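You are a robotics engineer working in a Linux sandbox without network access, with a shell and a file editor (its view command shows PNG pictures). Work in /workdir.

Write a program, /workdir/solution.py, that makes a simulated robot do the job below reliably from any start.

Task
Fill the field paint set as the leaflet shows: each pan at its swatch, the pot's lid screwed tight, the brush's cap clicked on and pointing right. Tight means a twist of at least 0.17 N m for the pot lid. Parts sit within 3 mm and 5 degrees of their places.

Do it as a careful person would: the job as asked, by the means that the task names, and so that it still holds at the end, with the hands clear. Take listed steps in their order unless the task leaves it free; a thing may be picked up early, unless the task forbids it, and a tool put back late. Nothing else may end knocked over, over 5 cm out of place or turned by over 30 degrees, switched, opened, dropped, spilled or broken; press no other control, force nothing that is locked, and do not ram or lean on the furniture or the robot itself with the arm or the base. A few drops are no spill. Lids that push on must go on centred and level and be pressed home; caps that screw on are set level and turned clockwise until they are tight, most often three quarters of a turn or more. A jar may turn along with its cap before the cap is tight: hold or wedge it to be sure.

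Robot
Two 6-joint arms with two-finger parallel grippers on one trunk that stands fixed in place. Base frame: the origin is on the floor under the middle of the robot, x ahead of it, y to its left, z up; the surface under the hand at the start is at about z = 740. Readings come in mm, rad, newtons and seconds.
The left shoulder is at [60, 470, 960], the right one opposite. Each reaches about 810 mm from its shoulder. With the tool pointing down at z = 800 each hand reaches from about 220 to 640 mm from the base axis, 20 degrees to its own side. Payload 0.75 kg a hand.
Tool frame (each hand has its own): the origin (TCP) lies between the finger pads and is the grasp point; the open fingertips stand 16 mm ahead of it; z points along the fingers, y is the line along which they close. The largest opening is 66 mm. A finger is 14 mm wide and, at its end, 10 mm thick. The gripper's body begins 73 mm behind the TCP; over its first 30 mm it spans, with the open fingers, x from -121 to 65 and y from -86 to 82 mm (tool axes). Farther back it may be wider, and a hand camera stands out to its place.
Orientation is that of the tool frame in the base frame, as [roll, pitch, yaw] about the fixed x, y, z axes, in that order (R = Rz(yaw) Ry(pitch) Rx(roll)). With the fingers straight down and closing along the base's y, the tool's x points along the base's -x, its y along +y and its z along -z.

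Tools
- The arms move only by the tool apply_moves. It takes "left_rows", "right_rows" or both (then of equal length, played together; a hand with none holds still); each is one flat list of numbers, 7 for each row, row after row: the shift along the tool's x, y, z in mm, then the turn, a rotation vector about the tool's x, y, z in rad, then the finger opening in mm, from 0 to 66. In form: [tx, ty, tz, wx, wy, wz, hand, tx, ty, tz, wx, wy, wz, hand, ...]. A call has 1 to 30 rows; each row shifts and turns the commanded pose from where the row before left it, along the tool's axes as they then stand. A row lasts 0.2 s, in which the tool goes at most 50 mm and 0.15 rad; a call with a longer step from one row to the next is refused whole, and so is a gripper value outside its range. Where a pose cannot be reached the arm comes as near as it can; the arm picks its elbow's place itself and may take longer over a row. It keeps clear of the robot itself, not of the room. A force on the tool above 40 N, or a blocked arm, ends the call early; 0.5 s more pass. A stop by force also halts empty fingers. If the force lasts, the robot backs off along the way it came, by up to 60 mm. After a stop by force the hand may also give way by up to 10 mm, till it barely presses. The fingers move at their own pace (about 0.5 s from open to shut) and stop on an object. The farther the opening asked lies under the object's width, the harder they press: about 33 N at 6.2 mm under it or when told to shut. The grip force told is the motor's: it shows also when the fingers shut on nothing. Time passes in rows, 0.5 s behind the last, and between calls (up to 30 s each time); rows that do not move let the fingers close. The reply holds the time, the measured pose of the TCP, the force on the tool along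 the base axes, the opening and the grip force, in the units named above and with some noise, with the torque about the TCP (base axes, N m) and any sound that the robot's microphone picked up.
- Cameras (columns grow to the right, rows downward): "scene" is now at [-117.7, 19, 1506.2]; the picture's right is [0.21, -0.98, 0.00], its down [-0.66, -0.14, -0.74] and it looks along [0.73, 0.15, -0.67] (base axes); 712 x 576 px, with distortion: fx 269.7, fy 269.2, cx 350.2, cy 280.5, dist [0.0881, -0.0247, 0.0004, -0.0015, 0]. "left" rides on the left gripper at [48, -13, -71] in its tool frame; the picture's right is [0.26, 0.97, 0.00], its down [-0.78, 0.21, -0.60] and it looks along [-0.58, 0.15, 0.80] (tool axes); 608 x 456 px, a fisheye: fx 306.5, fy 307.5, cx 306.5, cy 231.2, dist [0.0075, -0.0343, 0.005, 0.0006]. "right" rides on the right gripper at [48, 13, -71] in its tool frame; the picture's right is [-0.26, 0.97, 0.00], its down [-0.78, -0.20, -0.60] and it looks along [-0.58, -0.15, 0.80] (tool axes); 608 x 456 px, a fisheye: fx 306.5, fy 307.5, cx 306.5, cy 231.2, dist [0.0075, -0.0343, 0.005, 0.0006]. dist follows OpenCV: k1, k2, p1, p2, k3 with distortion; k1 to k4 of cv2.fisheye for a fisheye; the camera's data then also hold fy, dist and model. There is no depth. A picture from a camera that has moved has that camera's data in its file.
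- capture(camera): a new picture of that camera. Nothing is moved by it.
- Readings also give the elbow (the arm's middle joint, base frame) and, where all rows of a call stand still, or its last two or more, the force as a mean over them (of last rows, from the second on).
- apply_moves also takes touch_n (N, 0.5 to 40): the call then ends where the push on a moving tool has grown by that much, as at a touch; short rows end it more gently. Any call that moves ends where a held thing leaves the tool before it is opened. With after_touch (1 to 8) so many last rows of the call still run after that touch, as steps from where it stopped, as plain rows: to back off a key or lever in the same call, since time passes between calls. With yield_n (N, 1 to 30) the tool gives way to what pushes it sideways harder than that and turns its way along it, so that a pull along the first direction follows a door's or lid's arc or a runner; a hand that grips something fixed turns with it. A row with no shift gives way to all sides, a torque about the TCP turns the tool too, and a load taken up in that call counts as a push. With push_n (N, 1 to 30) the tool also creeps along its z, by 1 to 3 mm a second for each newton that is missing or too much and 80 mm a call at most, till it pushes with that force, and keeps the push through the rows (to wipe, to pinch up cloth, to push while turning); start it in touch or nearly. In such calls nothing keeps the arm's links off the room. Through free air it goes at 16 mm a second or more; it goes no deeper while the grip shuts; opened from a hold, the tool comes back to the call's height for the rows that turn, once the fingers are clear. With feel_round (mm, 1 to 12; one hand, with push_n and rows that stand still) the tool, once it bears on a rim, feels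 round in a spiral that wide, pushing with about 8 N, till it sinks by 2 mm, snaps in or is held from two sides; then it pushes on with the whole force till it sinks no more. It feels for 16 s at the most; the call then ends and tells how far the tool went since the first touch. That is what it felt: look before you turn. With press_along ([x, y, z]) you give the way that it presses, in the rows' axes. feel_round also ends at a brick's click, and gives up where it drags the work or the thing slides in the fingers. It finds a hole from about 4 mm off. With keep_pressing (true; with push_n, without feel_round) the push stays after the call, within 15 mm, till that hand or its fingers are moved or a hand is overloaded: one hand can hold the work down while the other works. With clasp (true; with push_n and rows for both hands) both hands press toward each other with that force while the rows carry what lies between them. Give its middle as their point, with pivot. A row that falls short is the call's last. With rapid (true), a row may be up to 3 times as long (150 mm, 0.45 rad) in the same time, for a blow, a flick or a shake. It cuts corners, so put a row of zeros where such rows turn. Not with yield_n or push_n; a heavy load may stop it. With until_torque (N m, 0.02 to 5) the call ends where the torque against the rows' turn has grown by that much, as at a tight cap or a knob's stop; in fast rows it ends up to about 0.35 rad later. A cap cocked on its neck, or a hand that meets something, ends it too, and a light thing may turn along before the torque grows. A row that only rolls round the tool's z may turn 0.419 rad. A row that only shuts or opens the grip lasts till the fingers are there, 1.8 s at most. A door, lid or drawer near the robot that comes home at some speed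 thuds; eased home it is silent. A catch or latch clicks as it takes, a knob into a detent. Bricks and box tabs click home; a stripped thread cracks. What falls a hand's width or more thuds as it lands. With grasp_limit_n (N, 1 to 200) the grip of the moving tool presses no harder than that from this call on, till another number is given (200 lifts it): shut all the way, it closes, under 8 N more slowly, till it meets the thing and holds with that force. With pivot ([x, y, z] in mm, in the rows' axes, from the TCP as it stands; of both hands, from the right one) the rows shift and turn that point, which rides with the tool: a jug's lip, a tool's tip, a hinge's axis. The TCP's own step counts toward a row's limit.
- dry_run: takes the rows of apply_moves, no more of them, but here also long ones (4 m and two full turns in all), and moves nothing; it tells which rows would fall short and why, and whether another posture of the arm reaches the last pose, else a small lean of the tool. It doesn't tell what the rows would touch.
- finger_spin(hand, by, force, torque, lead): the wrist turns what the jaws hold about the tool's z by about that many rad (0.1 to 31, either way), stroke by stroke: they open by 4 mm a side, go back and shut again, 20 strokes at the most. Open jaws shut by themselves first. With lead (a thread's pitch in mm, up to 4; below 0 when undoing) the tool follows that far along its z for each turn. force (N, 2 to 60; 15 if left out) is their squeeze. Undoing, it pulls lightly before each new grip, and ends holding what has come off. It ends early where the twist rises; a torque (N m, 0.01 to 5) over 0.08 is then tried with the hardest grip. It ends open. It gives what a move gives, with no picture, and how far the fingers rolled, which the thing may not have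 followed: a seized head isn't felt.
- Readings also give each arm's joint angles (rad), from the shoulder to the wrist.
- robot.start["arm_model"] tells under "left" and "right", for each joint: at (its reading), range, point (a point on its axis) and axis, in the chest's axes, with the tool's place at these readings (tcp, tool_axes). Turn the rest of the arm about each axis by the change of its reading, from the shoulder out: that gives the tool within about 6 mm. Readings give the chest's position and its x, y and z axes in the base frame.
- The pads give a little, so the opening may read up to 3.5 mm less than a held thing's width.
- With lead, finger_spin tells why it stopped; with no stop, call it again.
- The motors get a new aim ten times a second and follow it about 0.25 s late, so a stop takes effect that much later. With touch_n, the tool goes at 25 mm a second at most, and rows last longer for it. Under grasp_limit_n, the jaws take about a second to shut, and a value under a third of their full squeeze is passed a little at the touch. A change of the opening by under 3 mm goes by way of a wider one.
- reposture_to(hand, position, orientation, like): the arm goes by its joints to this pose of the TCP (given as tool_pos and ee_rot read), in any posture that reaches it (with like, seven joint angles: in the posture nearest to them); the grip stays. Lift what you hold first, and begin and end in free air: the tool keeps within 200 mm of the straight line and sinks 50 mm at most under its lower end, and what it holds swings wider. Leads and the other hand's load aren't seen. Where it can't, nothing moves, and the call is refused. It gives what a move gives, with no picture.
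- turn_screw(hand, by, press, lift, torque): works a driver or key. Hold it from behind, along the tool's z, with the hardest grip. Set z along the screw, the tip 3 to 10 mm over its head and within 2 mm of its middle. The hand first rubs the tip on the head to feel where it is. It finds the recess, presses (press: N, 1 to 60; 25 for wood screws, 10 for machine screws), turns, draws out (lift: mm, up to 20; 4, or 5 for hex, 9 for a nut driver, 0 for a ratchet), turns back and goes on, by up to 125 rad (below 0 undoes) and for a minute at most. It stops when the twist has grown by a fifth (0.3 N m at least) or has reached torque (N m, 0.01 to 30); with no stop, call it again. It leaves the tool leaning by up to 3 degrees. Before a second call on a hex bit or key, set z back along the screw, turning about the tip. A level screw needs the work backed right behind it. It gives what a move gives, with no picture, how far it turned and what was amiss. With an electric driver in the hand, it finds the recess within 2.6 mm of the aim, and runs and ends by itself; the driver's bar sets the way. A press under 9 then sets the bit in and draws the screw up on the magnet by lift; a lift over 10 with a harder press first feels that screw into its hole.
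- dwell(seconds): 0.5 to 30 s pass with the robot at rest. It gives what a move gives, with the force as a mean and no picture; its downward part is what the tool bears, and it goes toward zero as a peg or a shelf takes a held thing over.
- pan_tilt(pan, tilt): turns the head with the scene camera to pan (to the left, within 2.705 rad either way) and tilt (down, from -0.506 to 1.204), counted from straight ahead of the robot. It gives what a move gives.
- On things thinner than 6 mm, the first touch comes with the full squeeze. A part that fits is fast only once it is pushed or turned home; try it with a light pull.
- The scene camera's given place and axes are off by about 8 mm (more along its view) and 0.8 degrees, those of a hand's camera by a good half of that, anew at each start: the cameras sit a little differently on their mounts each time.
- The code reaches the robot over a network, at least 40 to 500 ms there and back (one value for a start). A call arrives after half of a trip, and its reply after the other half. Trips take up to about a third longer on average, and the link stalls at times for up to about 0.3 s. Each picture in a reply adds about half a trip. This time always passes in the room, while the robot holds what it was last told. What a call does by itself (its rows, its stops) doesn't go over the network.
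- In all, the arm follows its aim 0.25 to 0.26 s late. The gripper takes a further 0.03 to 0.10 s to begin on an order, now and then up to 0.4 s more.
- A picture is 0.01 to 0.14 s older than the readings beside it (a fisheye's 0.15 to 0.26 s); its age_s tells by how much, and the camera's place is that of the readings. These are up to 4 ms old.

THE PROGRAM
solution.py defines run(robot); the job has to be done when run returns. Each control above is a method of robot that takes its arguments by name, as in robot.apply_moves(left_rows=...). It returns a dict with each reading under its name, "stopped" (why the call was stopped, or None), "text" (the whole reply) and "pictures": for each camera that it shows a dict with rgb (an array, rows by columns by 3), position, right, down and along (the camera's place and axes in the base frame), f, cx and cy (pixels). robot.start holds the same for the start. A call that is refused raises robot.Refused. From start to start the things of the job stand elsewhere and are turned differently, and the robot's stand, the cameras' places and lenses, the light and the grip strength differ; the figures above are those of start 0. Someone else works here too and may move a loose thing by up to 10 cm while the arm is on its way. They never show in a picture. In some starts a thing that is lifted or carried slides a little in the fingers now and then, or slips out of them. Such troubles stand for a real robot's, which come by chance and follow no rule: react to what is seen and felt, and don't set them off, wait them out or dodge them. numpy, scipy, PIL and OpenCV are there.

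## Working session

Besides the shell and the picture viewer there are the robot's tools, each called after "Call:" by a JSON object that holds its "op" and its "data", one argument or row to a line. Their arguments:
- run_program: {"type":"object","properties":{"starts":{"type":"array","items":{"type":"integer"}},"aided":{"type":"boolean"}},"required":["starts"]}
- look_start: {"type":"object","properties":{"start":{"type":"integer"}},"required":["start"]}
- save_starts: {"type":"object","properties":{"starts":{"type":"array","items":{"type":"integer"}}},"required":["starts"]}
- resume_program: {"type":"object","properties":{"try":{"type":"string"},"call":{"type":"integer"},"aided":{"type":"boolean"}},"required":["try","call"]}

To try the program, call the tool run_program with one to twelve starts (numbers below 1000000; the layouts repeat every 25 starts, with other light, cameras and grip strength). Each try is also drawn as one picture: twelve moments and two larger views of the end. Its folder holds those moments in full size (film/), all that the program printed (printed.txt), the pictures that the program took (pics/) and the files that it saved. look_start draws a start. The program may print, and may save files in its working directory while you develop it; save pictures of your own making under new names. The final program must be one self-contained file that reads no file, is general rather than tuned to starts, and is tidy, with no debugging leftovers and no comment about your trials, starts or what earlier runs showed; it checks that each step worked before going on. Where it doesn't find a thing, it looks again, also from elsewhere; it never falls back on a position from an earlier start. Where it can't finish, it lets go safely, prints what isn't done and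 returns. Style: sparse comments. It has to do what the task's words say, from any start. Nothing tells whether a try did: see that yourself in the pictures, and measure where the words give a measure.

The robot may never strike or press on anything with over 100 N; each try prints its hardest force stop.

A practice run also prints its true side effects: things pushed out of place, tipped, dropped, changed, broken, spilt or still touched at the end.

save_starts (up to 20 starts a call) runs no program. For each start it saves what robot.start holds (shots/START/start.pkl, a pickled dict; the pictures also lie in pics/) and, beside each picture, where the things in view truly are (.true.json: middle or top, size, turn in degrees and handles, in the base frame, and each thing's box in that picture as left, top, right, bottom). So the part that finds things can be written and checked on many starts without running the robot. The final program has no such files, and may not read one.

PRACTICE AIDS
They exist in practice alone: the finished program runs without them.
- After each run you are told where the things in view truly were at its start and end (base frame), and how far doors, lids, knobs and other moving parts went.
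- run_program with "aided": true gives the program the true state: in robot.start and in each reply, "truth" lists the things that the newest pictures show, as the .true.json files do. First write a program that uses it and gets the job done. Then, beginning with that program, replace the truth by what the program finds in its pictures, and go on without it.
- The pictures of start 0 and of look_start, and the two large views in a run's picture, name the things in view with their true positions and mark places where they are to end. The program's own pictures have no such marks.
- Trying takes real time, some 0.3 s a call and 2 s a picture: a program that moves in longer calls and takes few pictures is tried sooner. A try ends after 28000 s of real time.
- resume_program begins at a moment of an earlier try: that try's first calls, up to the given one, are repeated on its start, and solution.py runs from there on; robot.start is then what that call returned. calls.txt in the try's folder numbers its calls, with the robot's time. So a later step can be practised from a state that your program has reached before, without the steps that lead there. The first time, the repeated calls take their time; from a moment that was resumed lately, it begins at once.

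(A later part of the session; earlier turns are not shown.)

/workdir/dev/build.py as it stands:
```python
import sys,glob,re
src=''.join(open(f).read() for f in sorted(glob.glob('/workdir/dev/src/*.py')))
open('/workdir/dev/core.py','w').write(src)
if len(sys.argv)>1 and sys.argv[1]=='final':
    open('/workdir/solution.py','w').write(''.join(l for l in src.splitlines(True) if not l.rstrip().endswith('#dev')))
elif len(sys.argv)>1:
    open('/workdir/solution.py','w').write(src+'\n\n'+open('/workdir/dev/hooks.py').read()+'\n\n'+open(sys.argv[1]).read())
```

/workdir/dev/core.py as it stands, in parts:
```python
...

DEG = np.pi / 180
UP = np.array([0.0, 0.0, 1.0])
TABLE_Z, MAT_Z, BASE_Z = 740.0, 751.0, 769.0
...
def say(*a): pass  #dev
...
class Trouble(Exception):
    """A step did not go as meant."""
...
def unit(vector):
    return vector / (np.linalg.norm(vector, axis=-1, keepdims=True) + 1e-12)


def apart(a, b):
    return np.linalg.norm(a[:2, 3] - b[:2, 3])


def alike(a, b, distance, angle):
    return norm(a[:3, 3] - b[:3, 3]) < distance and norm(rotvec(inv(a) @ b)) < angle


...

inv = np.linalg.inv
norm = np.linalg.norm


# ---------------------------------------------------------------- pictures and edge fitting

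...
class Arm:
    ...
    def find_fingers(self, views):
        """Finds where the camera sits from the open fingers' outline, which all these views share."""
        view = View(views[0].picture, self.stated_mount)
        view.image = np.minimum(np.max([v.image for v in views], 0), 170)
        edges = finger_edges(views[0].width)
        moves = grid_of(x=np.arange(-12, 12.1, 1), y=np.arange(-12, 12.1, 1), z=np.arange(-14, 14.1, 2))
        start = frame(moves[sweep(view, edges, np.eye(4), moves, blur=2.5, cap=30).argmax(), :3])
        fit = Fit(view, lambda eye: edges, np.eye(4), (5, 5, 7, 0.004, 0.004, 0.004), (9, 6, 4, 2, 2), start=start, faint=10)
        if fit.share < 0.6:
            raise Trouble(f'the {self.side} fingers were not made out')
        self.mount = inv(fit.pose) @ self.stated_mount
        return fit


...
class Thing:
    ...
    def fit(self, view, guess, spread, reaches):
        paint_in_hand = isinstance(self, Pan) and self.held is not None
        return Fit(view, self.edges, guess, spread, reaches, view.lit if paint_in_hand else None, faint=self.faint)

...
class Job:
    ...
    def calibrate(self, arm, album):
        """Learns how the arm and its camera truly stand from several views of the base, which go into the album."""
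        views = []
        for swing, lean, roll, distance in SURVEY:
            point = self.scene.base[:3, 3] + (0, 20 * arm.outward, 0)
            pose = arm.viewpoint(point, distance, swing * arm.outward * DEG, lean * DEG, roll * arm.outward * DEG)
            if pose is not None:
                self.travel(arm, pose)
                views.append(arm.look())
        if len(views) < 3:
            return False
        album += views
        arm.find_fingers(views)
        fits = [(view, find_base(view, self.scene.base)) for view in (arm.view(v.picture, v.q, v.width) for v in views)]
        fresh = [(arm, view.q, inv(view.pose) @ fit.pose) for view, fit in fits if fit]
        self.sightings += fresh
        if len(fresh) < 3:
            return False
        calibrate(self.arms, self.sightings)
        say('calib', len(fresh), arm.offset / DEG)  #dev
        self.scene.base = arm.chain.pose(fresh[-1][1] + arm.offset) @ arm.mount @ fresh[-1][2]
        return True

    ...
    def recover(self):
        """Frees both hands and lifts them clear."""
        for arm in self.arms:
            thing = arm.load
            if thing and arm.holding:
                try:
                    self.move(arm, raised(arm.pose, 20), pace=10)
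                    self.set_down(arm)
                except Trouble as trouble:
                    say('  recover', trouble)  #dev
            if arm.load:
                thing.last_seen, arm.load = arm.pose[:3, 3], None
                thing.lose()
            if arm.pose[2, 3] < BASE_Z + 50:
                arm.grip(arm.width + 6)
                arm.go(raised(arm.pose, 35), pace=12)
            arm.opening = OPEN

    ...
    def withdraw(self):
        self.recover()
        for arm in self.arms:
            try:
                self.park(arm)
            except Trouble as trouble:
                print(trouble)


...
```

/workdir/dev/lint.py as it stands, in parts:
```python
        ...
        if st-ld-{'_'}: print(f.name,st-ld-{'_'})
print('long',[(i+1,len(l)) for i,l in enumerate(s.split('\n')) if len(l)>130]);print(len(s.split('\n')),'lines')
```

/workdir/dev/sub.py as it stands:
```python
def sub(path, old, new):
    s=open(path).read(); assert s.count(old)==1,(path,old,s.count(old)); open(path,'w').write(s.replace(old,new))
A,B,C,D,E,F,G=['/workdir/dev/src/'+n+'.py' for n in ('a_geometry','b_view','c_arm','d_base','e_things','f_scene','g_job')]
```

```bash
cd /workdir/dev; cat > e1.py <<'EOF'
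from sub import *
sub(G,"""                    say('  recover', trouble)  #dev
""","""                    print(trouble)
""")
sub(C,'''        if fit.share < 0.6:
            raise Trouble(f'the {self.side} fingers were not made out')
        self.mount = inv(fit.pose) @ self.stated_mount
        return fit
''','''        say('fingers', float(fit.share))  #dev
        if fit.share > 0.6:
            self.mount = inv(fit.pose) @ self.stated_mount
        return fit.share > 0.6
''')
sub(G,'''        if len(views) < 3:
            return False
        album += views
        arm.find_fingers(views)
''','''        if len(views) < 3 or not arm.find_fingers(views):
            return False
        album += views
''')
sub(A,'''DEG = np.pi / 180
''','''inv, norm = np.linalg.inv, np.linalg.norm
DEG = np.pi / 180
''')
sub(A,'''

inv = np.linalg.inv
norm = np.linalg.norm
''','')
sub(A,'(np.linalg.norm(vector','(norm(vector');sub(A,'return np.linalg.norm(a[','return norm(a[')
EOF
python e1.py; python build.py final; sed -i 's/len(l)>130/len(l)>120/' lint.py; python lint.py; awk 'length>120 {print FILENAME":"FNR": "$0}' src/*.py | grep -v "#dev" | cut -c5-200
```

```text
unused ['_', 'album', 'run']
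undefined []
calibrate {'album'}
long [(315, 124), (364, 128), (455, 123), (457, 132), (560, 125), (575, 131), (579, 125), (615, 130), (625, 121), (669, 130), (810, 121), (890, 128), (954, 123), (960, 122), (1028, 129), (1262, 124), (1292, 123), (1298, 121), (1322, 121), (1323, 129), (1326, 126), (1335, 123), (1352, 124), (1366, 122), (1371, 121), (1385, 129), (1397, 121), (1406, 124), (1409, 126), (1415, 133), (1417, 127), (1586, 122), (1686, 137), (1901, 123), (1931, 128), (2031, 124), (2032, 122), (2078, 127)]
2081 lines
c_arm.py:23:     outline = np.array([(13.95, y + 14.07, -30), (7.62, y + 1.89, 0), (7.62, y, 0), (-2.22, y, 0), (-16.14, y + 3.72, -40)])
c_arm.py:72:             miss = np.c_[goal[:, :3, 3] - pose[:, :3, 3], rotvec(goal[:, :3, :3] @ pose[:, :3, :3].transpose(0, 2, 1))] * weight
c_arm.py:164:         rows = max(norm(goal[:3, 3] - start[:3, 3]) / pace, norm(rotvec(inv(start) @ goal)) / 0.14, abs(end - q)[5] / 0.16)
c_arm.py:166:         speeds = np.r_[np.linspace(0, 1, ramp // 2 + 2)[1:-1], np.ones(max(1, int(rows))), np.linspace(1, 0, ramp + 2)[1:-1] ** 1.5]
c_arm.py:271:         fit = Fit(view, lambda eye: edges, np.eye(4), (5, 5, 7, 0.004, 0.004, 0.004), (9, 6, 4, 2, 2), start=start, faint=10)
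d_base.py:12: HOLLOWS.update({'mixing plate': (-58.0, -28.0, 86.2, 49.3), 'eraser': (17.0, -28.0, 25.2, 37.2), 'pot': (76.0, -28.0, 43.2, 43.2)})
d_base.py:16: HOLLOW_EDGES = np.vstack([ring(x, y, 0, w / 2, BRIGHTER, 36) if name == 'pot' else rectangle(x, y, 0, w, l, BRIGHTER, step=4)
d_base.py:52:     marks = [(i, centre) for i, name in enumerate(list(HUES)[:8]) for centre, _ in blobs(view.paints[name] & (view.free > 0), 14)]
d_base.py:62:             pose = flat(*(places[a] + (4 - order[a]) * step), BASE_Z, np.arctan2(step[1], step[0])) @ frame(-SWATCHES[4])
d_base.py:106:     return np.vstack([edges[sample(hidden(view, pose, things, 2), view.project(carry(pose, edges[:, :3])), cv2.INTER_NEAREST) > 0]
e_things.py:89:         angles += [(heading + skew, lean) for heading, skew, lean in product(self.headings, self.skews, self.leans[-3:])]
e_things.py:169:             fit = self.fit(view, view.hand @ shifted(held, slide), np.r_[2 - 1.5 * jaw, 0.02 + 0.06 * jaw], (10, 7, 4, 3, 2, 2))
e_things.py:233:         return (fit.share > self.least and fit.share * fit.seen > self.least - 0.1 and TABLE_Z - 5 < place[2] < BASE_Z + 50
e_things.py:239:         return max((fit for fit in fits if self.accepts(view, fit)), key=lambda fit: fit.quality * fit.seen, default=None)
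e_things.py:307:         colours = [np.log(sample(view.image, view.project(carry(pose, ring(0, 0, 7, radius)[:, :3]))) + 8) for radius in (7, 30)]
f_scene.py:9:                           for x in (-max(7, 2.3 + 0.35 * back), 0, 7 + 0.22 * back) for y in (0, max(10, 2 + 0.42 * back))])
f_scene.py:39:         self.eraser, self.plate, self.pot, self.lid, self.brush, self.cap = Eraser(), Plate(), Pot(), Lid(), Brush(), Cap()
f_scene.py:45:         return [thing for thing in self.things if thing.pose is not None and thing.held is None and thing not in ignored]
f_scene.py:69:         """The mat lies at least under what stands level on it, the rods' rests under them, the leaflet behind it all."""
f_scene.py:70:         level = [thing for thing in self.standing(self.plate, self.eraser) if thing.box[0][2, 3] - thing.size[2] / 2 > MAT_Z - 4]
f_scene.py:73:         foot = max([points[:, 0].max()] + [carry(thing.pose, thing.solid)[:, 0].max() - 15 for thing in self.standing()]) + 35
f_scene.py:82:         return np.stack([points[..., 2].min(-1) - floor] + [gaps(points, box).min(-1) for box in self.boxes(*ignored)], -1)
f_scene.py:99:             cost += 4 * (norm(hands[:, :2, 3] - pose[:2, 3], axis=1) < 30) * (norm(rotvec(inv(pose) @ hands), axis=1) < 0.4)
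f_scene.py:113:         return self.effort(arm, pose @ grips, thing.spans(grips) + PLAY, [thing], floor) + (thing.skew(grips) / 0.12) ** 2
f_scene.py:118:         stations = np.array([[self.base @ pose @ spin @ grips for pose in thing.stations(way)] for spin, way in choices])
f_scene.py:132:         spots = grid_of(x=np.arange(low[0], high[0], 24), y=np.arange(low[1], high[1], 24), z=[MAT_Z + thing.size[2] / 2])[:, :3]
f_scene.py:144:         far = sum(np.maximum(0, norm((spots - arm.chain.shoulder)[:, :2], axis=1) - 500) ** 2 for arm in (first, second))
f_scene.py:153:                     there = self.taking(first, thing, rest, np.vstack(thing.turns[:, None] @ grips)).reshape(-1, len(grips))
f_scene.py:156:                         best = cost.min() + onward, grips[cost.argmin()], rest @ thing.turns[there[:, cost.argmin()].argmin()]
f_scene.py:162:         take = {arm: self.taking(arm, thing, thing.pose, grips) + arm.detour(raised(thing.pose, HOVER) @ grips) for arm in self.arms}
f_scene.py:164:         best = min(((costs.min(), arm, grips[costs.argmin()], None) for arm in self.arms for costs in [take[arm] + seat[arm]]),
g_job.py:164:                 if fit.share > min(0.9, thing.share) if elsewhere else norm(view.eye - fit.pose[:3, 3]) < thing.seen_from:
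g_job.py:274:             rest = min((self.scene.stopover(thing, arm, grip[None], np.zeros(1), second) for second in self.arms), key=lambda o: o[0])[2]
g_job.py:507:         arm = min(self.arms, key=lambda arm: scene.effort(arm, np.array([behind(40, 0, 20), behind(-15, 0, 20)]), 0).sum())
g_job.py:538:             poses = np.array([arm.facing(point, distance, pointing(*angle)) for angle, distance in product(angles, (135, 150))])
g_job.py:640:                 group = [other.pose[:3, 3] for other in doubtful if apart(other.pose, thing.pose) < (10 if heading else 75)]
g_job.py:641:                 angles = [((heading + aside) * DEG, lean * DEG) for aside, lean in product((0, 20, -20), (0, 12, 24, 36))]
g_job.py:687:         print(f'Not done: the {thing.name} is not {thing.fastening if thing.placed else "in its place"}.', thing.trouble or '')
```

```bash
cd /workdir/dev; wc -l src/*.py ../solution.py; awk 'length>120 {print FILENAME":"FNR": "length}' src/*.py | wc -l; cat build.py; cat sub.py
```

```text
    94 src/a_geometry.py
   201 src/b_view.py
   275 src/c_arm.py
   160 src/d_base.py
   533 src/e_things.py
   173 src/f_scene.py
   689 src/g_job.py
  2080 ../solution.py
  4205 total
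47
import sys,glob,re
src=''.join(open(f).read() for f in sorted(glob.glob('/workdir/dev/src/*.py')))
open('/workdir/dev/core.py','w').write(src)
if len(sys.argv)>1 and sys.argv[1]=='final':
    open('/workdir/solution.py','w').write(''.join(l for l in src.splitlines(True) if not l.rstrip().endswith('#dev')))
elif len(sys.argv)>1:
    open('/workdir/solution.py','w').write(src+'\n\n'+open('/workdir/dev/hooks.py').read()+'\n\n'+open(sys.argv[1]).read())
def sub(path, old, new):
    s=open(path).read(); assert s.count(old)==1,(path,old,s.count(old)); open(path,'w').write(s.replace(old,new))
A,B,C,D,E,F,G=['/workdir/dev/src/'+n+'.py' for n in ('a_geometry','b_view','c_arm','d_base','e_things','f_scene','g_job')]
```

```bash
cd /workdir/dev; cat src/g_job.py
```

```text
# ---------------------------------------------------------------- the job

SPOTS = grid_of(x=range(240, 661, 30), y=range(-420, 481, 30), z=[MAT_Z + 10])[:, :3]
MIDDLE = np.array([400.0, 0, MAT_Z])
# Swing, lean and roll in degrees, and distance, of the views from which an arm is calibrated.
SURVEY = [(0, 0, 0, 260), (50, 10, 10, 210), (-50, 15, -10, 210), (0, 25, 0, 170), (20, -5, -15, 190)]
INSET = 2.2
SQUEEZE = 14.0
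TIGHT = 0.215
SIDE_GRIP = frame((14, 0, -6), pointing(0, np.pi / 2))
STANDOFF = frame((0, 0, -100))


class Job:
    def __init__(self, robot):
        self.arms = [Arm(robot, side) for side in ('left', 'right')]
        self.scene = Scene(self.arms)
        self.sightings, self.searches, self.goal = [], -1, None

    # moving

    def move(self, arm, *poses, **options):
        self.goal = poses[-1]
        arm.go(*poses, **options)
        if arm.stopped:
            raise Trouble(f'the {arm.side} arm was stopped: {arm.stopped}')
        if arm.load and not arm.holding:
            raise Trouble(f'the {arm.load.name} slipped from the hand')

    def way_to(self, arm, goal):
        """Up, across at the least height at which hand and load are clear, and down."""
        start, best = arm.pose, (-np.inf, [])
        for height in max(start[2, 3], goal[2, 3]) + np.arange(0, 121, 15):
            up, over = (raised(pose, height - pose[2, 3]) for pose in (start, goal))
            q = arm.postures(up)[0] if height > start[2, 3] + 1 else arm.q + arm.offset
            if np.isnan(q).any() or not arm.reaches(over):
                continue
            hands = arm.chain.pose(arm.path(q, over, 12))
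            points = [hand_points(hands, max(arm.width, arm.opening))]
            if arm.load:
                points.append(np.array([carry(hand @ arm.load.held, arm.load.hull) for hand in hands]))
            clear = min(12, self.scene.clearances(np.hstack(points).reshape(-1, 3)).min())
            if clear > best[0] + 1:
                best = clear, [pose for pose, end in ((up, start), (over, goal)) if pose[2, 3] > end[2, 3] + 4]
            if clear == 12:
                break
        return best[1] + [goal]

    def travel(self, arm, goal, alone=True):
        if alone:
            self.park(self.other(arm))
        self.move(arm, *self.way_to(arm, goal), pace=24 if arm.load else 36, rest=2)

    def other(self, arm):
        return self.arms[arm is self.arms[0]]

    def park(self, arm):
        if not alike(arm.pose, arm.home, 40, 0.3):
            self.move(arm, *self.way_to(arm, arm.home), rest=0)

    def aim(self, arm, pose, sideways, upward=3.0):
        """Comes down to a pose, and again if it is missed by more than is allowed."""
        for attempt in range(5):
            self.move(arm, *[raised(pose, 6)] * (attempt > 0), pose, pace=8)
            miss = (arm.pose[:3, 3] - pose[:3, 3]) / (1 + 0.1 * attempt)
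            say('    aim', arm.pose[:3, 3] - pose[:3, 3], rotvec(arm.pose @ inv(pose)) / DEG)  #dev
            if norm(miss[:2]) < sideways and abs(miss[2]) < upward:
                break

    # looking

    def look(self, arm):
        view = arm.look()
        if arm.load:
            self.see_load(view)
        return view

    def lookouts(self, arms, near, earlier=()):
        """Views of the table, outward from a point, till all of it has been shown."""
        self.searches += 1
        swing, spots, last = (0, 40 * DEG, -40 * DEG)[self.searches % 3], SPOTS, None
        for view in earlier:
            spots = spots[~view.shows(spots)]
        while len(spots):
            gain = (norm(spots[:, None] - spots, axis=2) < 100).sum(1)
            worth = np.array([np.log(gain) - norm(spots - near, axis=1) / 150 + 0.7 * (arm is last)
                              - np.maximum(0, -spots[:, 1] * arm.outward / 40) for arm in arms])
            which, best = np.unravel_index(worth.argmax(), worth.shape)
            if gain.max() < 5:
                return
            last, spot = arms[which], spots[best]
            spots = spots[norm(spots - spot, axis=1) > 45]
            pose = last.viewpoint(spot, 230, swing)
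            if pose is not None:
                self.travel(last, pose)
                view = self.look(last)
                spots = spots[~view.shows(spots)] if len(spots) else spots
                yield view

    def calibrate(self, arm, album):
        """Learns how the arm and its camera truly stand from several views of the base, which go into the album."""
        views = []
        for swing, lean, roll, distance in SURVEY:
            point = self.scene.base[:3, 3] + (0, 20 * arm.outward, 0)
            pose = arm.viewpoint(point, distance, swing * arm.outward * DEG, lean * DEG, roll * arm.outward * DEG)
            if pose is not None:
                self.travel(arm, pose)
                views.append(arm.look())
        if len(views) < 3 or not arm.find_fingers(views):
            return False
        album += views
        fits = [(view, find_base(view, self.scene.base)) for view in (arm.view(v.picture, v.q, v.width) for v in views)]
        fresh = [(arm, view.q, inv(view.pose) @ fit.pose) for view, fit in fits if fit]
        self.sightings += fresh
        if len(fresh) < 3:
            return False
        calibrate(self.arms, self.sightings)
        say('calib', len(fresh), arm.offset / DEG)  #dev
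        self.scene.base = arm.chain.pose(fresh[-1][1] + arm.offset) @ arm.mount @ fresh[-1][2]
        return True

    def set_up(self):
        scene, views = self.scene, []
        for arm in self.arms:
            for _ in range(3):
                if scene.base is None:
                    self.seek_base([arm])
                if self.calibrate(arm, views):
                    break
                scene.base = None
            else:
                raise Trouble(f'the {arm.side} arm could not be calibrated')
        views = [view.arm.view(view.picture, view.q, view.width) for view in views]
        for view in chain(views, self.lookouts(self.arms, MIDDLE, views)):
            self.notice(view, [thing for thing in scene.things if thing.seen_from > 220])
            say('missing', [t.name for t in scene.things if t.pose is None])  #dev
            if all(thing.pose is not None for thing in scene.things):
                break
        scene.note_furniture()

    def see_base(self, view):
        scene = self.scene
        guess = None if scene.base is None else flat(*scene.base[:2, 3], BASE_Z, yaw_of(scene.base))
        fit = find_base(view, guess, [thing for thing in scene.standing() if thing.placed])
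        if fit:
            say('    base', fit.pose[:3, 3], yaw_of(fit.pose) / DEG, tilt_of(fit.pose) / DEG, float(fit.share), fit.support)  #dev
            scene.move_base(fit.pose)
        return fit is not None

    def seek_base(self, arms):
        near = MIDDLE if self.scene.base is None else self.scene.base[:3, 3]
        if not any(self.see_base(view) for view in self.lookouts(arms, near)):
            raise Trouble('the base was not found')

    def notice(self, view, things):
        """Looks for loose things; a nearer sighting, or a plain one elsewhere, replaces the last."""
        scene = self.scene
        for thing in sorted(things, key=lambda thing: thing is scene.eraser):
            fit = None if thing.placed else thing.find(view, scene.base)
            if fit and not scene.covered(thing, fit.pose):
                elsewhere = thing.pose is not None and apart(fit.pose, thing.pose) > 25
                if fit.share > min(0.9, thing.share) if elsewhere else norm(view.eye - fit.pose[:3, 3]) < thing.seen_from:
                    thing.update(fit, view)
        if scene.eraser in scene.standing() and scene.covered(scene.eraser, scene.eraser.pose):
            scene.eraser.lose()

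    def spot(self, view, thing):
        """Finds a thing where it was, or else anywhere in the picture."""
        fit = thing.settle(view, thing.pose, self.scene.base, thing.pose[2, 3] - thing.size[2] / 2)
        say('    spot', thing.name, fit.pose[:3, 3], yaw_of(fit.pose) / DEG, tilt_of(fit.pose) / DEG, float(fit.share), float(fit.seen))  #dev
        if thing.accepts(view, fit) or fit.share > 0.85 and fit.seen > 0.7 and alike(fit.pose, thing.pose, 8, np.pi):
            thing.update(fit, view)
        else:
            thing.lose()
            self.notice(view, [thing])

    def seek(self, thing):
        say('  seek', thing.name)  #dev
        for view in self.lookouts(self.arms, MIDDLE if thing.last_seen is None else thing.last_seen):
            self.see_base(view)
            self.notice(view, [thing])
            if thing.pose is not None:
                return
        raise Trouble(f'the {thing.name} was not found')

    def see_load(self, view, *guesses):
        """Finds how the hand holds its load, and blanks the load out of the view."""
        thing = view.arm.load
        fit = max((thing.fit_in_hand(view, held) for held in guesses or [thing.held]), key=lambda fit: fit.quality)
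        step = inv(view.hand) @ fit.pose @ inv(thing.held)  #dev
        say('    held', step[:3, 3], rotvec(step) / DEG, float(fit.share), float(fit.seen), view.call)  #dev
        note('held', name=thing.name, pose=fit.pose, prior=view.hand @ thing.held)  #dev
        if fit.share < 0.55:
            raise Trouble(f'the {thing.name} was not made out in the hand')
        thing.held = inv(view.hand) @ fit.pose
        view.free = view.without([carry(fit.pose, thing.solid)], 4)

    def sits(self, view, thing):
        """Whether the picture shows the thing in its place."""
        seat = self.scene.base @ thing.seat
        fits = [thing.fit(view, seat @ outcome, thing.leeway, (5, 4, 3, 2, 2)) for outcome in thing.outcomes()]
        fit = max(fits, key=lambda fit: fit.quality + 0.04 * thing.fits_in(inv(seat) @ fit.pose))
        off = inv(seat) @ fit.pose
        say('  sits', thing.name, off[:3, 3], rotvec(off) / DEG, float(fit.share), float(fit.seen), view.call)  #dev
        note('sits', name=thing.name, pose=fit.pose, prior=seat)  #dev
        thing.pose, thing.last_seen = fit.pose, fit.pose[:3, 3]
        thing.placed = fit.share > thing.clarity and fit.seen > 0.4 and thing.fits_in(off)
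        return thing.placed

    # handling

    def hover_over(self, thing):
        """Brings a hand over a thing, till a look from there changes nothing in the plan."""
        scene, looked = self.scene, None
        for _ in range(6):
            if thing.pose is None:
                self.seek(thing)
            if thing is scene.cap and not thing.mouth_seen:
                self.find_mouth()
            cost, arm, grip, rest = scene.plan(thing)
            if cost > HOPELESS:
                thing.lose()
                raise Trouble(f'no way was found to bring the {thing.name} to its place')
            say('  plan', thing.name, arm.side, cost, 'lean', slant(grip) / DEG, 'skew', thing.skew(grip), rest if rest is None else rest[:2, 3])  #dev
            hover = raised(thing.pose @ grip, HOVER)
            if arm is looked and alike(arm.pose, hover, 14, 0.17):
                return arm, grip, rest
            arm.opening = OPEN
            self.travel(arm, hover)
            view = arm.look()
            if on_base(scene.base, thing.pose):
                self.see_base(view)
            self.spot(view, thing)
            self.notice(view, [other for other in scene.pans if other is not thing])
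            looked = None if thing.pose is None else arm
        raise Trouble(f'the {thing.name} was not seen at rest')

    def take(self, arm, thing, grip):
        goal, width = thing.pose @ grip, thing.widths(grip)
        arm.opening = min(OPEN, thing.spans(grip) + PLAY)
        self.move(arm, raised(goal, thing.size[2] - thing.bite + 8), pace=14, rest=0)
        self.move(arm, goal, pace=6, touching=True)
        if arm.pose[2, 3] < goal[2, 3] + 5 and (apart(arm.pose, goal) > 2 or abs(arm.pose[2, 3] - goal[2, 3]) > 1.3):
            self.move(arm, raised(goal, 6), pace=8, rest=0)
            self.aim(arm, goal, 2, 1.3)
        say('    at grip', (inv(goal) @ arm.pose)[:3, 3], arm.pose[2, 3] - goal[2, 3], arm.force)  #dev
        if arm.pose[2, 3] > goal[2, 3] + 3:
            raise Trouble(f'the fingers did not get down beside the {thing.name}')
        arm.grip(width - SQUEEZE)
        say('    width', arm.width, float(width))  #dev
        if not width - thing.give < arm.width < thing.spans(grip) + 2:
            raise Trouble(f'the fingers did not close on the {thing.name}')
        found = inv(arm.pose) @ thing.pose
        arm.load, thing.held, thing.placed = thing, thing.squared(found), False
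        self.move(arm, raised(arm.pose, 25), pace=12, rest=2)
        self.see_load(arm.look(), thing.held, *[found] * int(thing.skew(grip) > 0.1))

    def release(self, arm):
        """Opens the fingers a little, lifts them clear and opens them wide."""
        thing, arm.load = arm.load, None
        opening = thing.widths(inv(thing.held)) + thing.let_go
        thing.pose, thing.held = arm.pose @ thing.held, None
        arm.grip(max(opening, arm.width + thing.let_go))
        self.move(arm, raised(arm.pose, thing.size[2] - thing.bite + 8), pace=10, rest=0)
        arm.opening = OPEN
        self.move(arm, raised(arm.pose, 20), rest=2)

    def set_down(self, arm, rest=None):
        thing = arm.load
        grip = inv(thing.held)
        if rest is None or self.scene.taking(arm, thing, rest, grip[None])[0] > 30:
            rest = min((self.scene.stopover(thing, arm, grip[None], np.zeros(1), second) for second in self.arms), key=lambda o: o[0])[2]
        if rest is None:
            rest = thing.pose
        say('  set down', thing.name, rest[:3, 3], yaw_of(rest) / DEG)  #dev
        self.travel(arm, raised(rest @ grip, HOVER))
        self.move(arm, raised(rest @ grip, 3), pace=10)
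        self.move(arm, raised(rest @ grip, -0.5), pace=3, touching=True)
        self.release(arm)
        thing.pose = rest
        self.spot(arm.look(), thing)

    def line_up(self, arm):
        """Brings the load over its place, till a look from there changes nothing. Gives its way in, or None."""
        scene, thing, looked = self.scene, arm.load, False
        for _ in range(5):
            costs, choices = scene.seating(arm, thing, inv(thing.held)[None], from_here=True)
            if costs[0] > HOPELESS / 2:
                break
            thing.turned, way = choices[0]
            hover = self.hand_for(thing, thing.waiting(way))
            if looked and alike(arm.pose, hover, 10, 0.15):
                return way
            self.travel(arm, hover)
            looked = self.see_base(self.look(arm))
            if not looked:
                self.seek_base([arm])
        return None

    def hand_for(self, thing, pose):
        """The hand's pose that gives its load this pose in the base."""
        return self.scene.base @ pose @ thing.turned @ inv(thing.held)

    def load_pose(self, arm):
< truncated lines 307-381 >
...rm, self.hand_for(cap, raised(entry, 8)), 1.2)
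        self.move(arm, self.hand_for(cap, raised(entry, -0.5)), pace=3, touching=True)
        say('    entry', self.load_pose(arm)[:3, 3] - entry[:3, 3], arm.force, self.tru(arm, 'brush', 'base'))  #dev
        self.move(arm, self.hand_for(cap, cap.arrival(way)), pace=3, touching=True)
        say('    slid', self.load_pose(arm)[:3, 3] - cap.arrival(way)[:3, 3], arm.force, self.tru(arm, 'brush', 'base'))  #dev
        self.release(arm)
        cap.placed = True

    def tru(self, arm, *names):  #dev
        T = arm.reply.get('truth') or []; T = T['things'] if isinstance(T, dict) else T  #dev
        return ' | '.join(f"{t['name'].split()[-1]} {t['centre']} y{t['yaw']:.0f} t{t['tilt']}" for t in T if any(n in t['name'] for n in names))  #dev

    def inspect(self, arm, thing):
        """Looks from where the hand is for the base, and for the thing in its place."""
        view = arm.look()
        view.free, free = view.without([carry(thing.pose, thing.solid)], 4), view.free
        found = self.see_base(view)
        view.free = free
        return self.sits(view, thing) and found

    def over_lid(self, arm):
        """Looks at the lid from above with the wrist wound back. Gives the pose that grips it."""
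        lid = self.scene.lid

        def grip():
            return arm.wound_back(flat(*lid.pose[:3, 3]) @ lid.grip(0))

        arm.opening = OPEN
        for _ in range(3):
            self.travel(arm, raised(grip(), 30))
            if self.inspect(arm, lid) and apart(arm.pose, grip()) < 10:
                return grip()
        raise Trouble('the lid was not seen on the pot')

    def heard(self, arm):  #dev
        return arm.reply.get('heard', '')  #dev

    def run_down(self):
        """Turns the lid down its thread stroke by stroke, pressing the pot lightly into its hollow."""
        scene, lid = self.scene, self.scene.lid
        arm = min(self.arms, key=lambda arm: scene.seating(arm, lid, lid.grip(0)[None])[0][0])
        met = False
        for _ in range(5):
            grip = self.over_lid(arm)
            height = carry(inv(scene.base @ lid.seat), lid.pose[:3, 3])[2]
            say('   height', height)  #dev
            if height < 0.7 + met:
                lid.fast = True
                return
            arm.opening = lid.size[0] + PLAY
            self.move(arm, raised(grip, 12), pace=12, rest=0)
            self.aim(arm, grip, 1.2, 1.3)
            arm.grip(lid.size[0] - SQUEEZE)
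            if not arm.holding:
                raise Trouble('the fingers did not close on the lid')
            arm.roll(0, 1, rest=4, push_n=10, keep_pressing=True)
            arm.roll(2 * WRIST_TURN, 0.2, until_torque=0.1, push_n=10)
            say('    twist', arm.force, arm.moment, self.tru(arm, 'pot'))  #dev
            met = bool(arm.stopped)
            if met and 'torque' not in arm.stopped:
                raise Trouble(f'the {arm.side} arm was stopped: {arm.stopped}')
            self.move(arm, arm.pose, touching=True)
            arm.grip(lid.size[0] + PLAY)
            self.move(arm, raised(arm.pose, 20), pace=10, rest=0)

    def meeting(self, arm, holder):
        """The pose, aslant, in which one hand can hold the pot's side while the other turns the lid."""
        poses = np.array([frame((x, y, z), turn(UP * (aside - 90 * holder.outward) * DEG) @ turn((0, 45 * DEG, 0)))
                          for x, y, z, aside in product((350, 410, 470), range(-80, 81, 40), (830, 860), (-15, 0, 15))])
        costs = sum(self.scene.effort(who, poses @ grip, OPEN)
                    for who, grip in ((holder, SIDE_GRIP), (holder, SIDE_GRIP @ STANDOFF), (arm, arm.load.grip(0))))
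        say('  meeting', poses[costs.argmin()][:3, 3], costs.min())  #dev
        return poses[costs.argmin()]

    def tighten(self, arm):
        """The other hand holds the pot's body while this one twists the lid tight."""
        pot, holder = arm.load, self.other(arm)
        meeting = self.meeting(arm, holder)
        starts = np.array([meeting @ flat(0, 0, 0, heading * DEG) @ pot.grip(0) for heading in (120, 90, 60, 30)])
        self.travel(arm, starts[np.nanargmax(arm.room_to_roll(starts))])
        self.look(arm)
        grip = frame((arm.pose @ pot.held)[:3, 3], meeting[:3, :3]) @ SIDE_GRIP
        holder.opening = OPEN
        self.travel(holder, grip @ STANDOFF, alone=False)
        try:
            self.move(holder, grip @ frame((0, 0, -42)), pace=16, rest=0)
            self.move(holder, grip, pace=8)
            holder.grip(pot.size[0] - SQUEEZE)
            say('    holder', (inv(grip) @ holder.pose)[:3, 3], holder.width, holder.force, self.tru(holder, 'pot'))  #dev
            if not pot.size[0] - Pot.give < holder.width < pot.size[0] + 1:
                raise Trouble('the fingers did not close on the pot')
            twists = [0.0]
            while len(twists) < 16 and not pot.fast:
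                arm.roll(0.14, 0.08, rest=2)
                twists.append(-arm.pose[:3, 2] @ arm.moment)
                say('    wring', twists[-1], arm.reply[arm.side + '_gripper_force'], arm.reply[holder.side + '_gripper_force'], arm.reply[holder.side + '_gripper_width'], self.tru(arm, 'pot'), self.heard(arm))  #dev
                if arm.stopped:
                    raise Trouble(f'the {arm.side} arm was stopped: {arm.stopped}')
                pot.fast = np.mean(twists[-2:]) > TIGHT
        finally:
            holder.grip(OPEN)
            holder.go(grip @ STANDOFF, pace=16)

    def hold_base(self, arm):
        """Presses the base onto the mat with shut fingers, behind the groove's closed end."""
        scene = self.scene
        holds = np.array([frame((x, GROOVE_Y + 2, 0), pointing(heading, lean))
                          for x, heading, lean in product((-98, -80), np.arange(16) * np.pi / 8, (0, 10 * DEG))])
        crowding = np.exp((hand_points(holds, 0)[..., 0].max(1) + 25) / 8)
        hold = scene.base @ holds[(scene.effort(arm, raised(scene.base, 12) @ holds, 0) + crowding).argmin()]
        arm.opening = 0.0
        self.travel(arm, raised(hold, 30))
        self.move(arm, raised(hold, 4), pace=8, rest=0)
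        self.move(arm, raised(hold, -9), pace=3, touching=True)
        say('    hold', carry(inv(scene.base), arm.pose[:3, 3]), arm.force, self.tru(arm, 'base'))  #dev
        if abs(self.headroom(arm.pose, 0)) > 4:
            raise Trouble('the base could not be held')

    def click_on(self):
        """One hand holds the base while the other pushes the cap along the groove till it snaps."""
        scene, cap = self.scene, self.scene.cap

        def behind(x, y=0.0, z=0.0):
            """Shut fingers just above the base and behind the cap, when that is x from its place."""
            return scene.base @ cap.seat @ frame((cap.size[0] / 2 + 7 + x, y, z + 1), pointing(np.pi, 10 * DEG))

        arm = min(self.arms, key=lambda arm: scene.effort(arm, np.array([behind(40, 0, 20), behind(-15, 0, 20)]), 0).sum())
        holder = self.other(arm)
        self.hold_base(holder)
        arm.opening = OPEN
        self.travel(arm, behind(-10, 0, 60), alone=False)
        self.inspect(arm, cap)
        if not cap.placed:
            raise Trouble('the cap was not seen in the groove')
        gap = carry(inv(scene.base @ cap.seat), cap.pose[:3, 3])[0]
        arm.opening = 0.0
        self.move(arm, behind(gap + 9, 0, 40), behind(gap + 9, 0, 15), pace=10, rest=0)
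        self.aim(arm, behind(gap + 9), 1.5, 1.0)
        trim, arm.sounds = np.zeros(2), ''
        for x in [x for x in (16, 8) if x < gap + 9] + list(range(3, -24, -2)):
            self.move(arm, behind(x, *trim), pace=3, touching=True)
            off = (arm.pose - behind(0))[:3, 3] @ scene.base[:3, :3]
            say('    push', x, off, trim, arm.force @ scene.base[:3, :3], self.tru(arm, 'brush', 'base'), arm.sounds)  #dev
            trim = np.clip(trim - 0.6 * off[1:], -6, 6)
            if 'snap' in arm.sounds or norm(arm.force) > 31:
                break
        self.move(arm, behind(off[0] + 12), behind(off[0] + 20, 0, 35), pace=8, rest=0)
        cap.fast = 'snap' in arm.sounds
        self.move(holder, raised(holder.pose, 30), pace=10)
        arm.opening = holder.opening = OPEN
        if not cap.fast:
            raise Trouble('the cap did not snap on')

    def look_closely(self, point, angles):
        """A near view of a point, by the arm and from the heading and lean that come easiest."""
        options = []
        for arm in self.arms:
            poses = np.array([arm.facing(point, distance, pointing(*angle)) for angle, distance in product(angles, (135, 150))])
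            costs = self.scene.effort(arm, poses, OPEN) + arm.detour(poses) + [0, 0.5] * len(angles)
            options.append((costs.min(), arm, poses[costs.argmin()]))
        cost, arm, pose = min(options, key=lambda option: option[0])
        if cost > HOPELESS:
            raise Trouble(f'no hand can look closely at {point.round()}')
        arm.opening = OPEN
        self.travel(arm, pose)
        return arm.look()

    def find_mouth(self):
        """Looks at the cap along its length to tell its mouth from its shut end."""
        cap = self.scene.cap
        for _ in range(3):
            if cap.pose is None:
                self.seek(cap)
            headings = [yaw_of(cap.pose) + end + aside for end, aside in product((0, np.pi), (0, -0.3, 0.3))]
            view = self.look_closely(cap.pose[:3, 3], [(heading, 30 * DEG) for heading in headings])
            self.spot(view, cap)
            toward = None if cap.pose is None else unit(carry(inv(cap.pose), view.eye))[0]
            if toward is not None and abs(toward) > 0.5:
                if cap.shows_mouth(view, np.sign(toward)) == (toward > 0):
                    cap.pose = cap.pose @ flat(0, 0, 0, np.pi)
                cap.mouth_seen = True
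                return
        raise Trouble("the cap's mouth was not made out")

    def bring(self, thing):
        """One go at a thing: it ends in its place, or lies where it is easier to take."""
        scene = self.scene
        arm, grip, rest = self.hover_over(thing)
        self.take(arm, thing, grip)
        if isinstance(thing, ShutPot) and not thing.fast:
            self.tighten(arm)
        put = {scene.lid: self.cover, scene.brush: self.lay, scene.cap: self.slide_on}.get(thing, self.insert)
        for _ in range(3 * (rest is None)):
            way = self.line_up(arm)
            if way is None:
                thing.misses[arm.side] += 1
                break
            put(arm, way)
            if not arm.load:
                if not thing.placed:
                    self.inspect(arm, thing)
                return
        self.set_down(arm, rest)

    def recover(self):
        """Frees both hands and lifts them clear."""
        for arm in self.arms:
            thing = arm.load
            if thing and arm.holding:
                try:
                    self.move(arm, raised(arm.pose, 20), pace=10)
                    self.set_down(arm)
                except Trouble as trouble:
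                    print(trouble)
            if arm.load:
                thing.last_seen, arm.load = arm.pose[:3, 3], None
                thing.lose()
            if arm.pose[2, 3] < BASE_Z + 50:
                arm.grip(arm.width + 6)
                arm.go(raised(arm.pose, 35), pace=12)
            arm.opening = OPEN

    def place(self, thing):
        fasten = {self.scene.lid: self.run_down, self.scene.cap: self.click_on}.get(thing)
        for _ in range(8):
            if thing.done:
                break
            say('==', thing.name)  #dev
            try:
                if thing.placed and fasten:
                    fasten()
                else:
                    self.bring(thing)
            except Trouble as trouble:
                say('  TROUBLE', trouble)  #dev
                thing.trouble = trouble
                self.scene.shunned.append(self.goal)
                self.recover()
        self.scene.shunned.clear()
        return thing.done

    def fill(self):
        """Puts in, in the leaflet's order, whatever is not yet in."""
        scene = self.scene
        for thing in scene.pans + [scene.eraser, scene.plate]:
            self.place(thing)
        if self.place(scene.pot) and scene.lid in scene.things and self.place(scene.lid):
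            scene.pot = scene.join(scene.pot, ShutPot())
            self.place(scene.pot)
        if self.place(scene.brush) and scene.cap in scene.things and self.place(scene.cap):
            scene.brush = scene.join(scene.brush, CappedBrush())

    def check(self):
        """Looks the set over from near by; what is not seen in its place from any of three sides counts as out."""
        scene = self.scene
        doubtful = [thing for thing in scene.things if thing.placed]
        while doubtful:
            thing = doubtful[0]
            for heading in (0, 55, -55):
                group = [other.pose[:3, 3] for other in doubtful if apart(other.pose, thing.pose) < (10 if heading else 75)]
                angles = [((heading + aside) * DEG, lean * DEG) for aside, lean in product((0, 20, -20), (0, 12, 24, 36))]
                view = self.look_closely(np.mean(group, 0), angles)
                if self.see_base(view):
                    doubtful = [other for other in doubtful if not self.confirms(view, other)]
                else:
                    self.seek_base([view.arm])
                if thing not in doubtful:
                    break
            else:
                thing.placed = False
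                doubtful.remove(thing)

    def confirms(self, view, thing):
        free, pose = view.free, thing.pose
        if norm(view.eye - pose[:3, 3]) > 168:
            return False
        tall = [other for other in self.scene.standing(thing) if other.size[2] > 20 and apart(other.pose, pose) > 10]
        view.free = view.without([carry(other.pose, other.solid) for other in tall])
        sits = self.sits(view, thing)
        view.free, thing.placed, thing.pose = free, True, thing.pose if sits else pose
        return sits

    def withdraw(self):
        self.recover()
        for arm in self.arms:
            try:
                self.park(arm)
            except Trouble as trouble:
                print(trouble)


def run(robot):
    job = Job(robot)
    try:
        job.set_up()
        for _ in range(3):
            job.fill()
            if any(thing.placed for thing in job.scene.things):
                job.check()
            if all(thing.done for thing in job.scene.things):
                break
    except Trouble as trouble:
        print(trouble)
    job.withdraw()
    undone = [thing for thing in job.scene.things if not thing.done]
    for thing in undone:
        print(f'Not done: the {thing.name} is not {thing.fastening if thing.placed else "in its place"}.', thing.trouble or '')
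    if not undone:
        print('The paint set is filled.')
```

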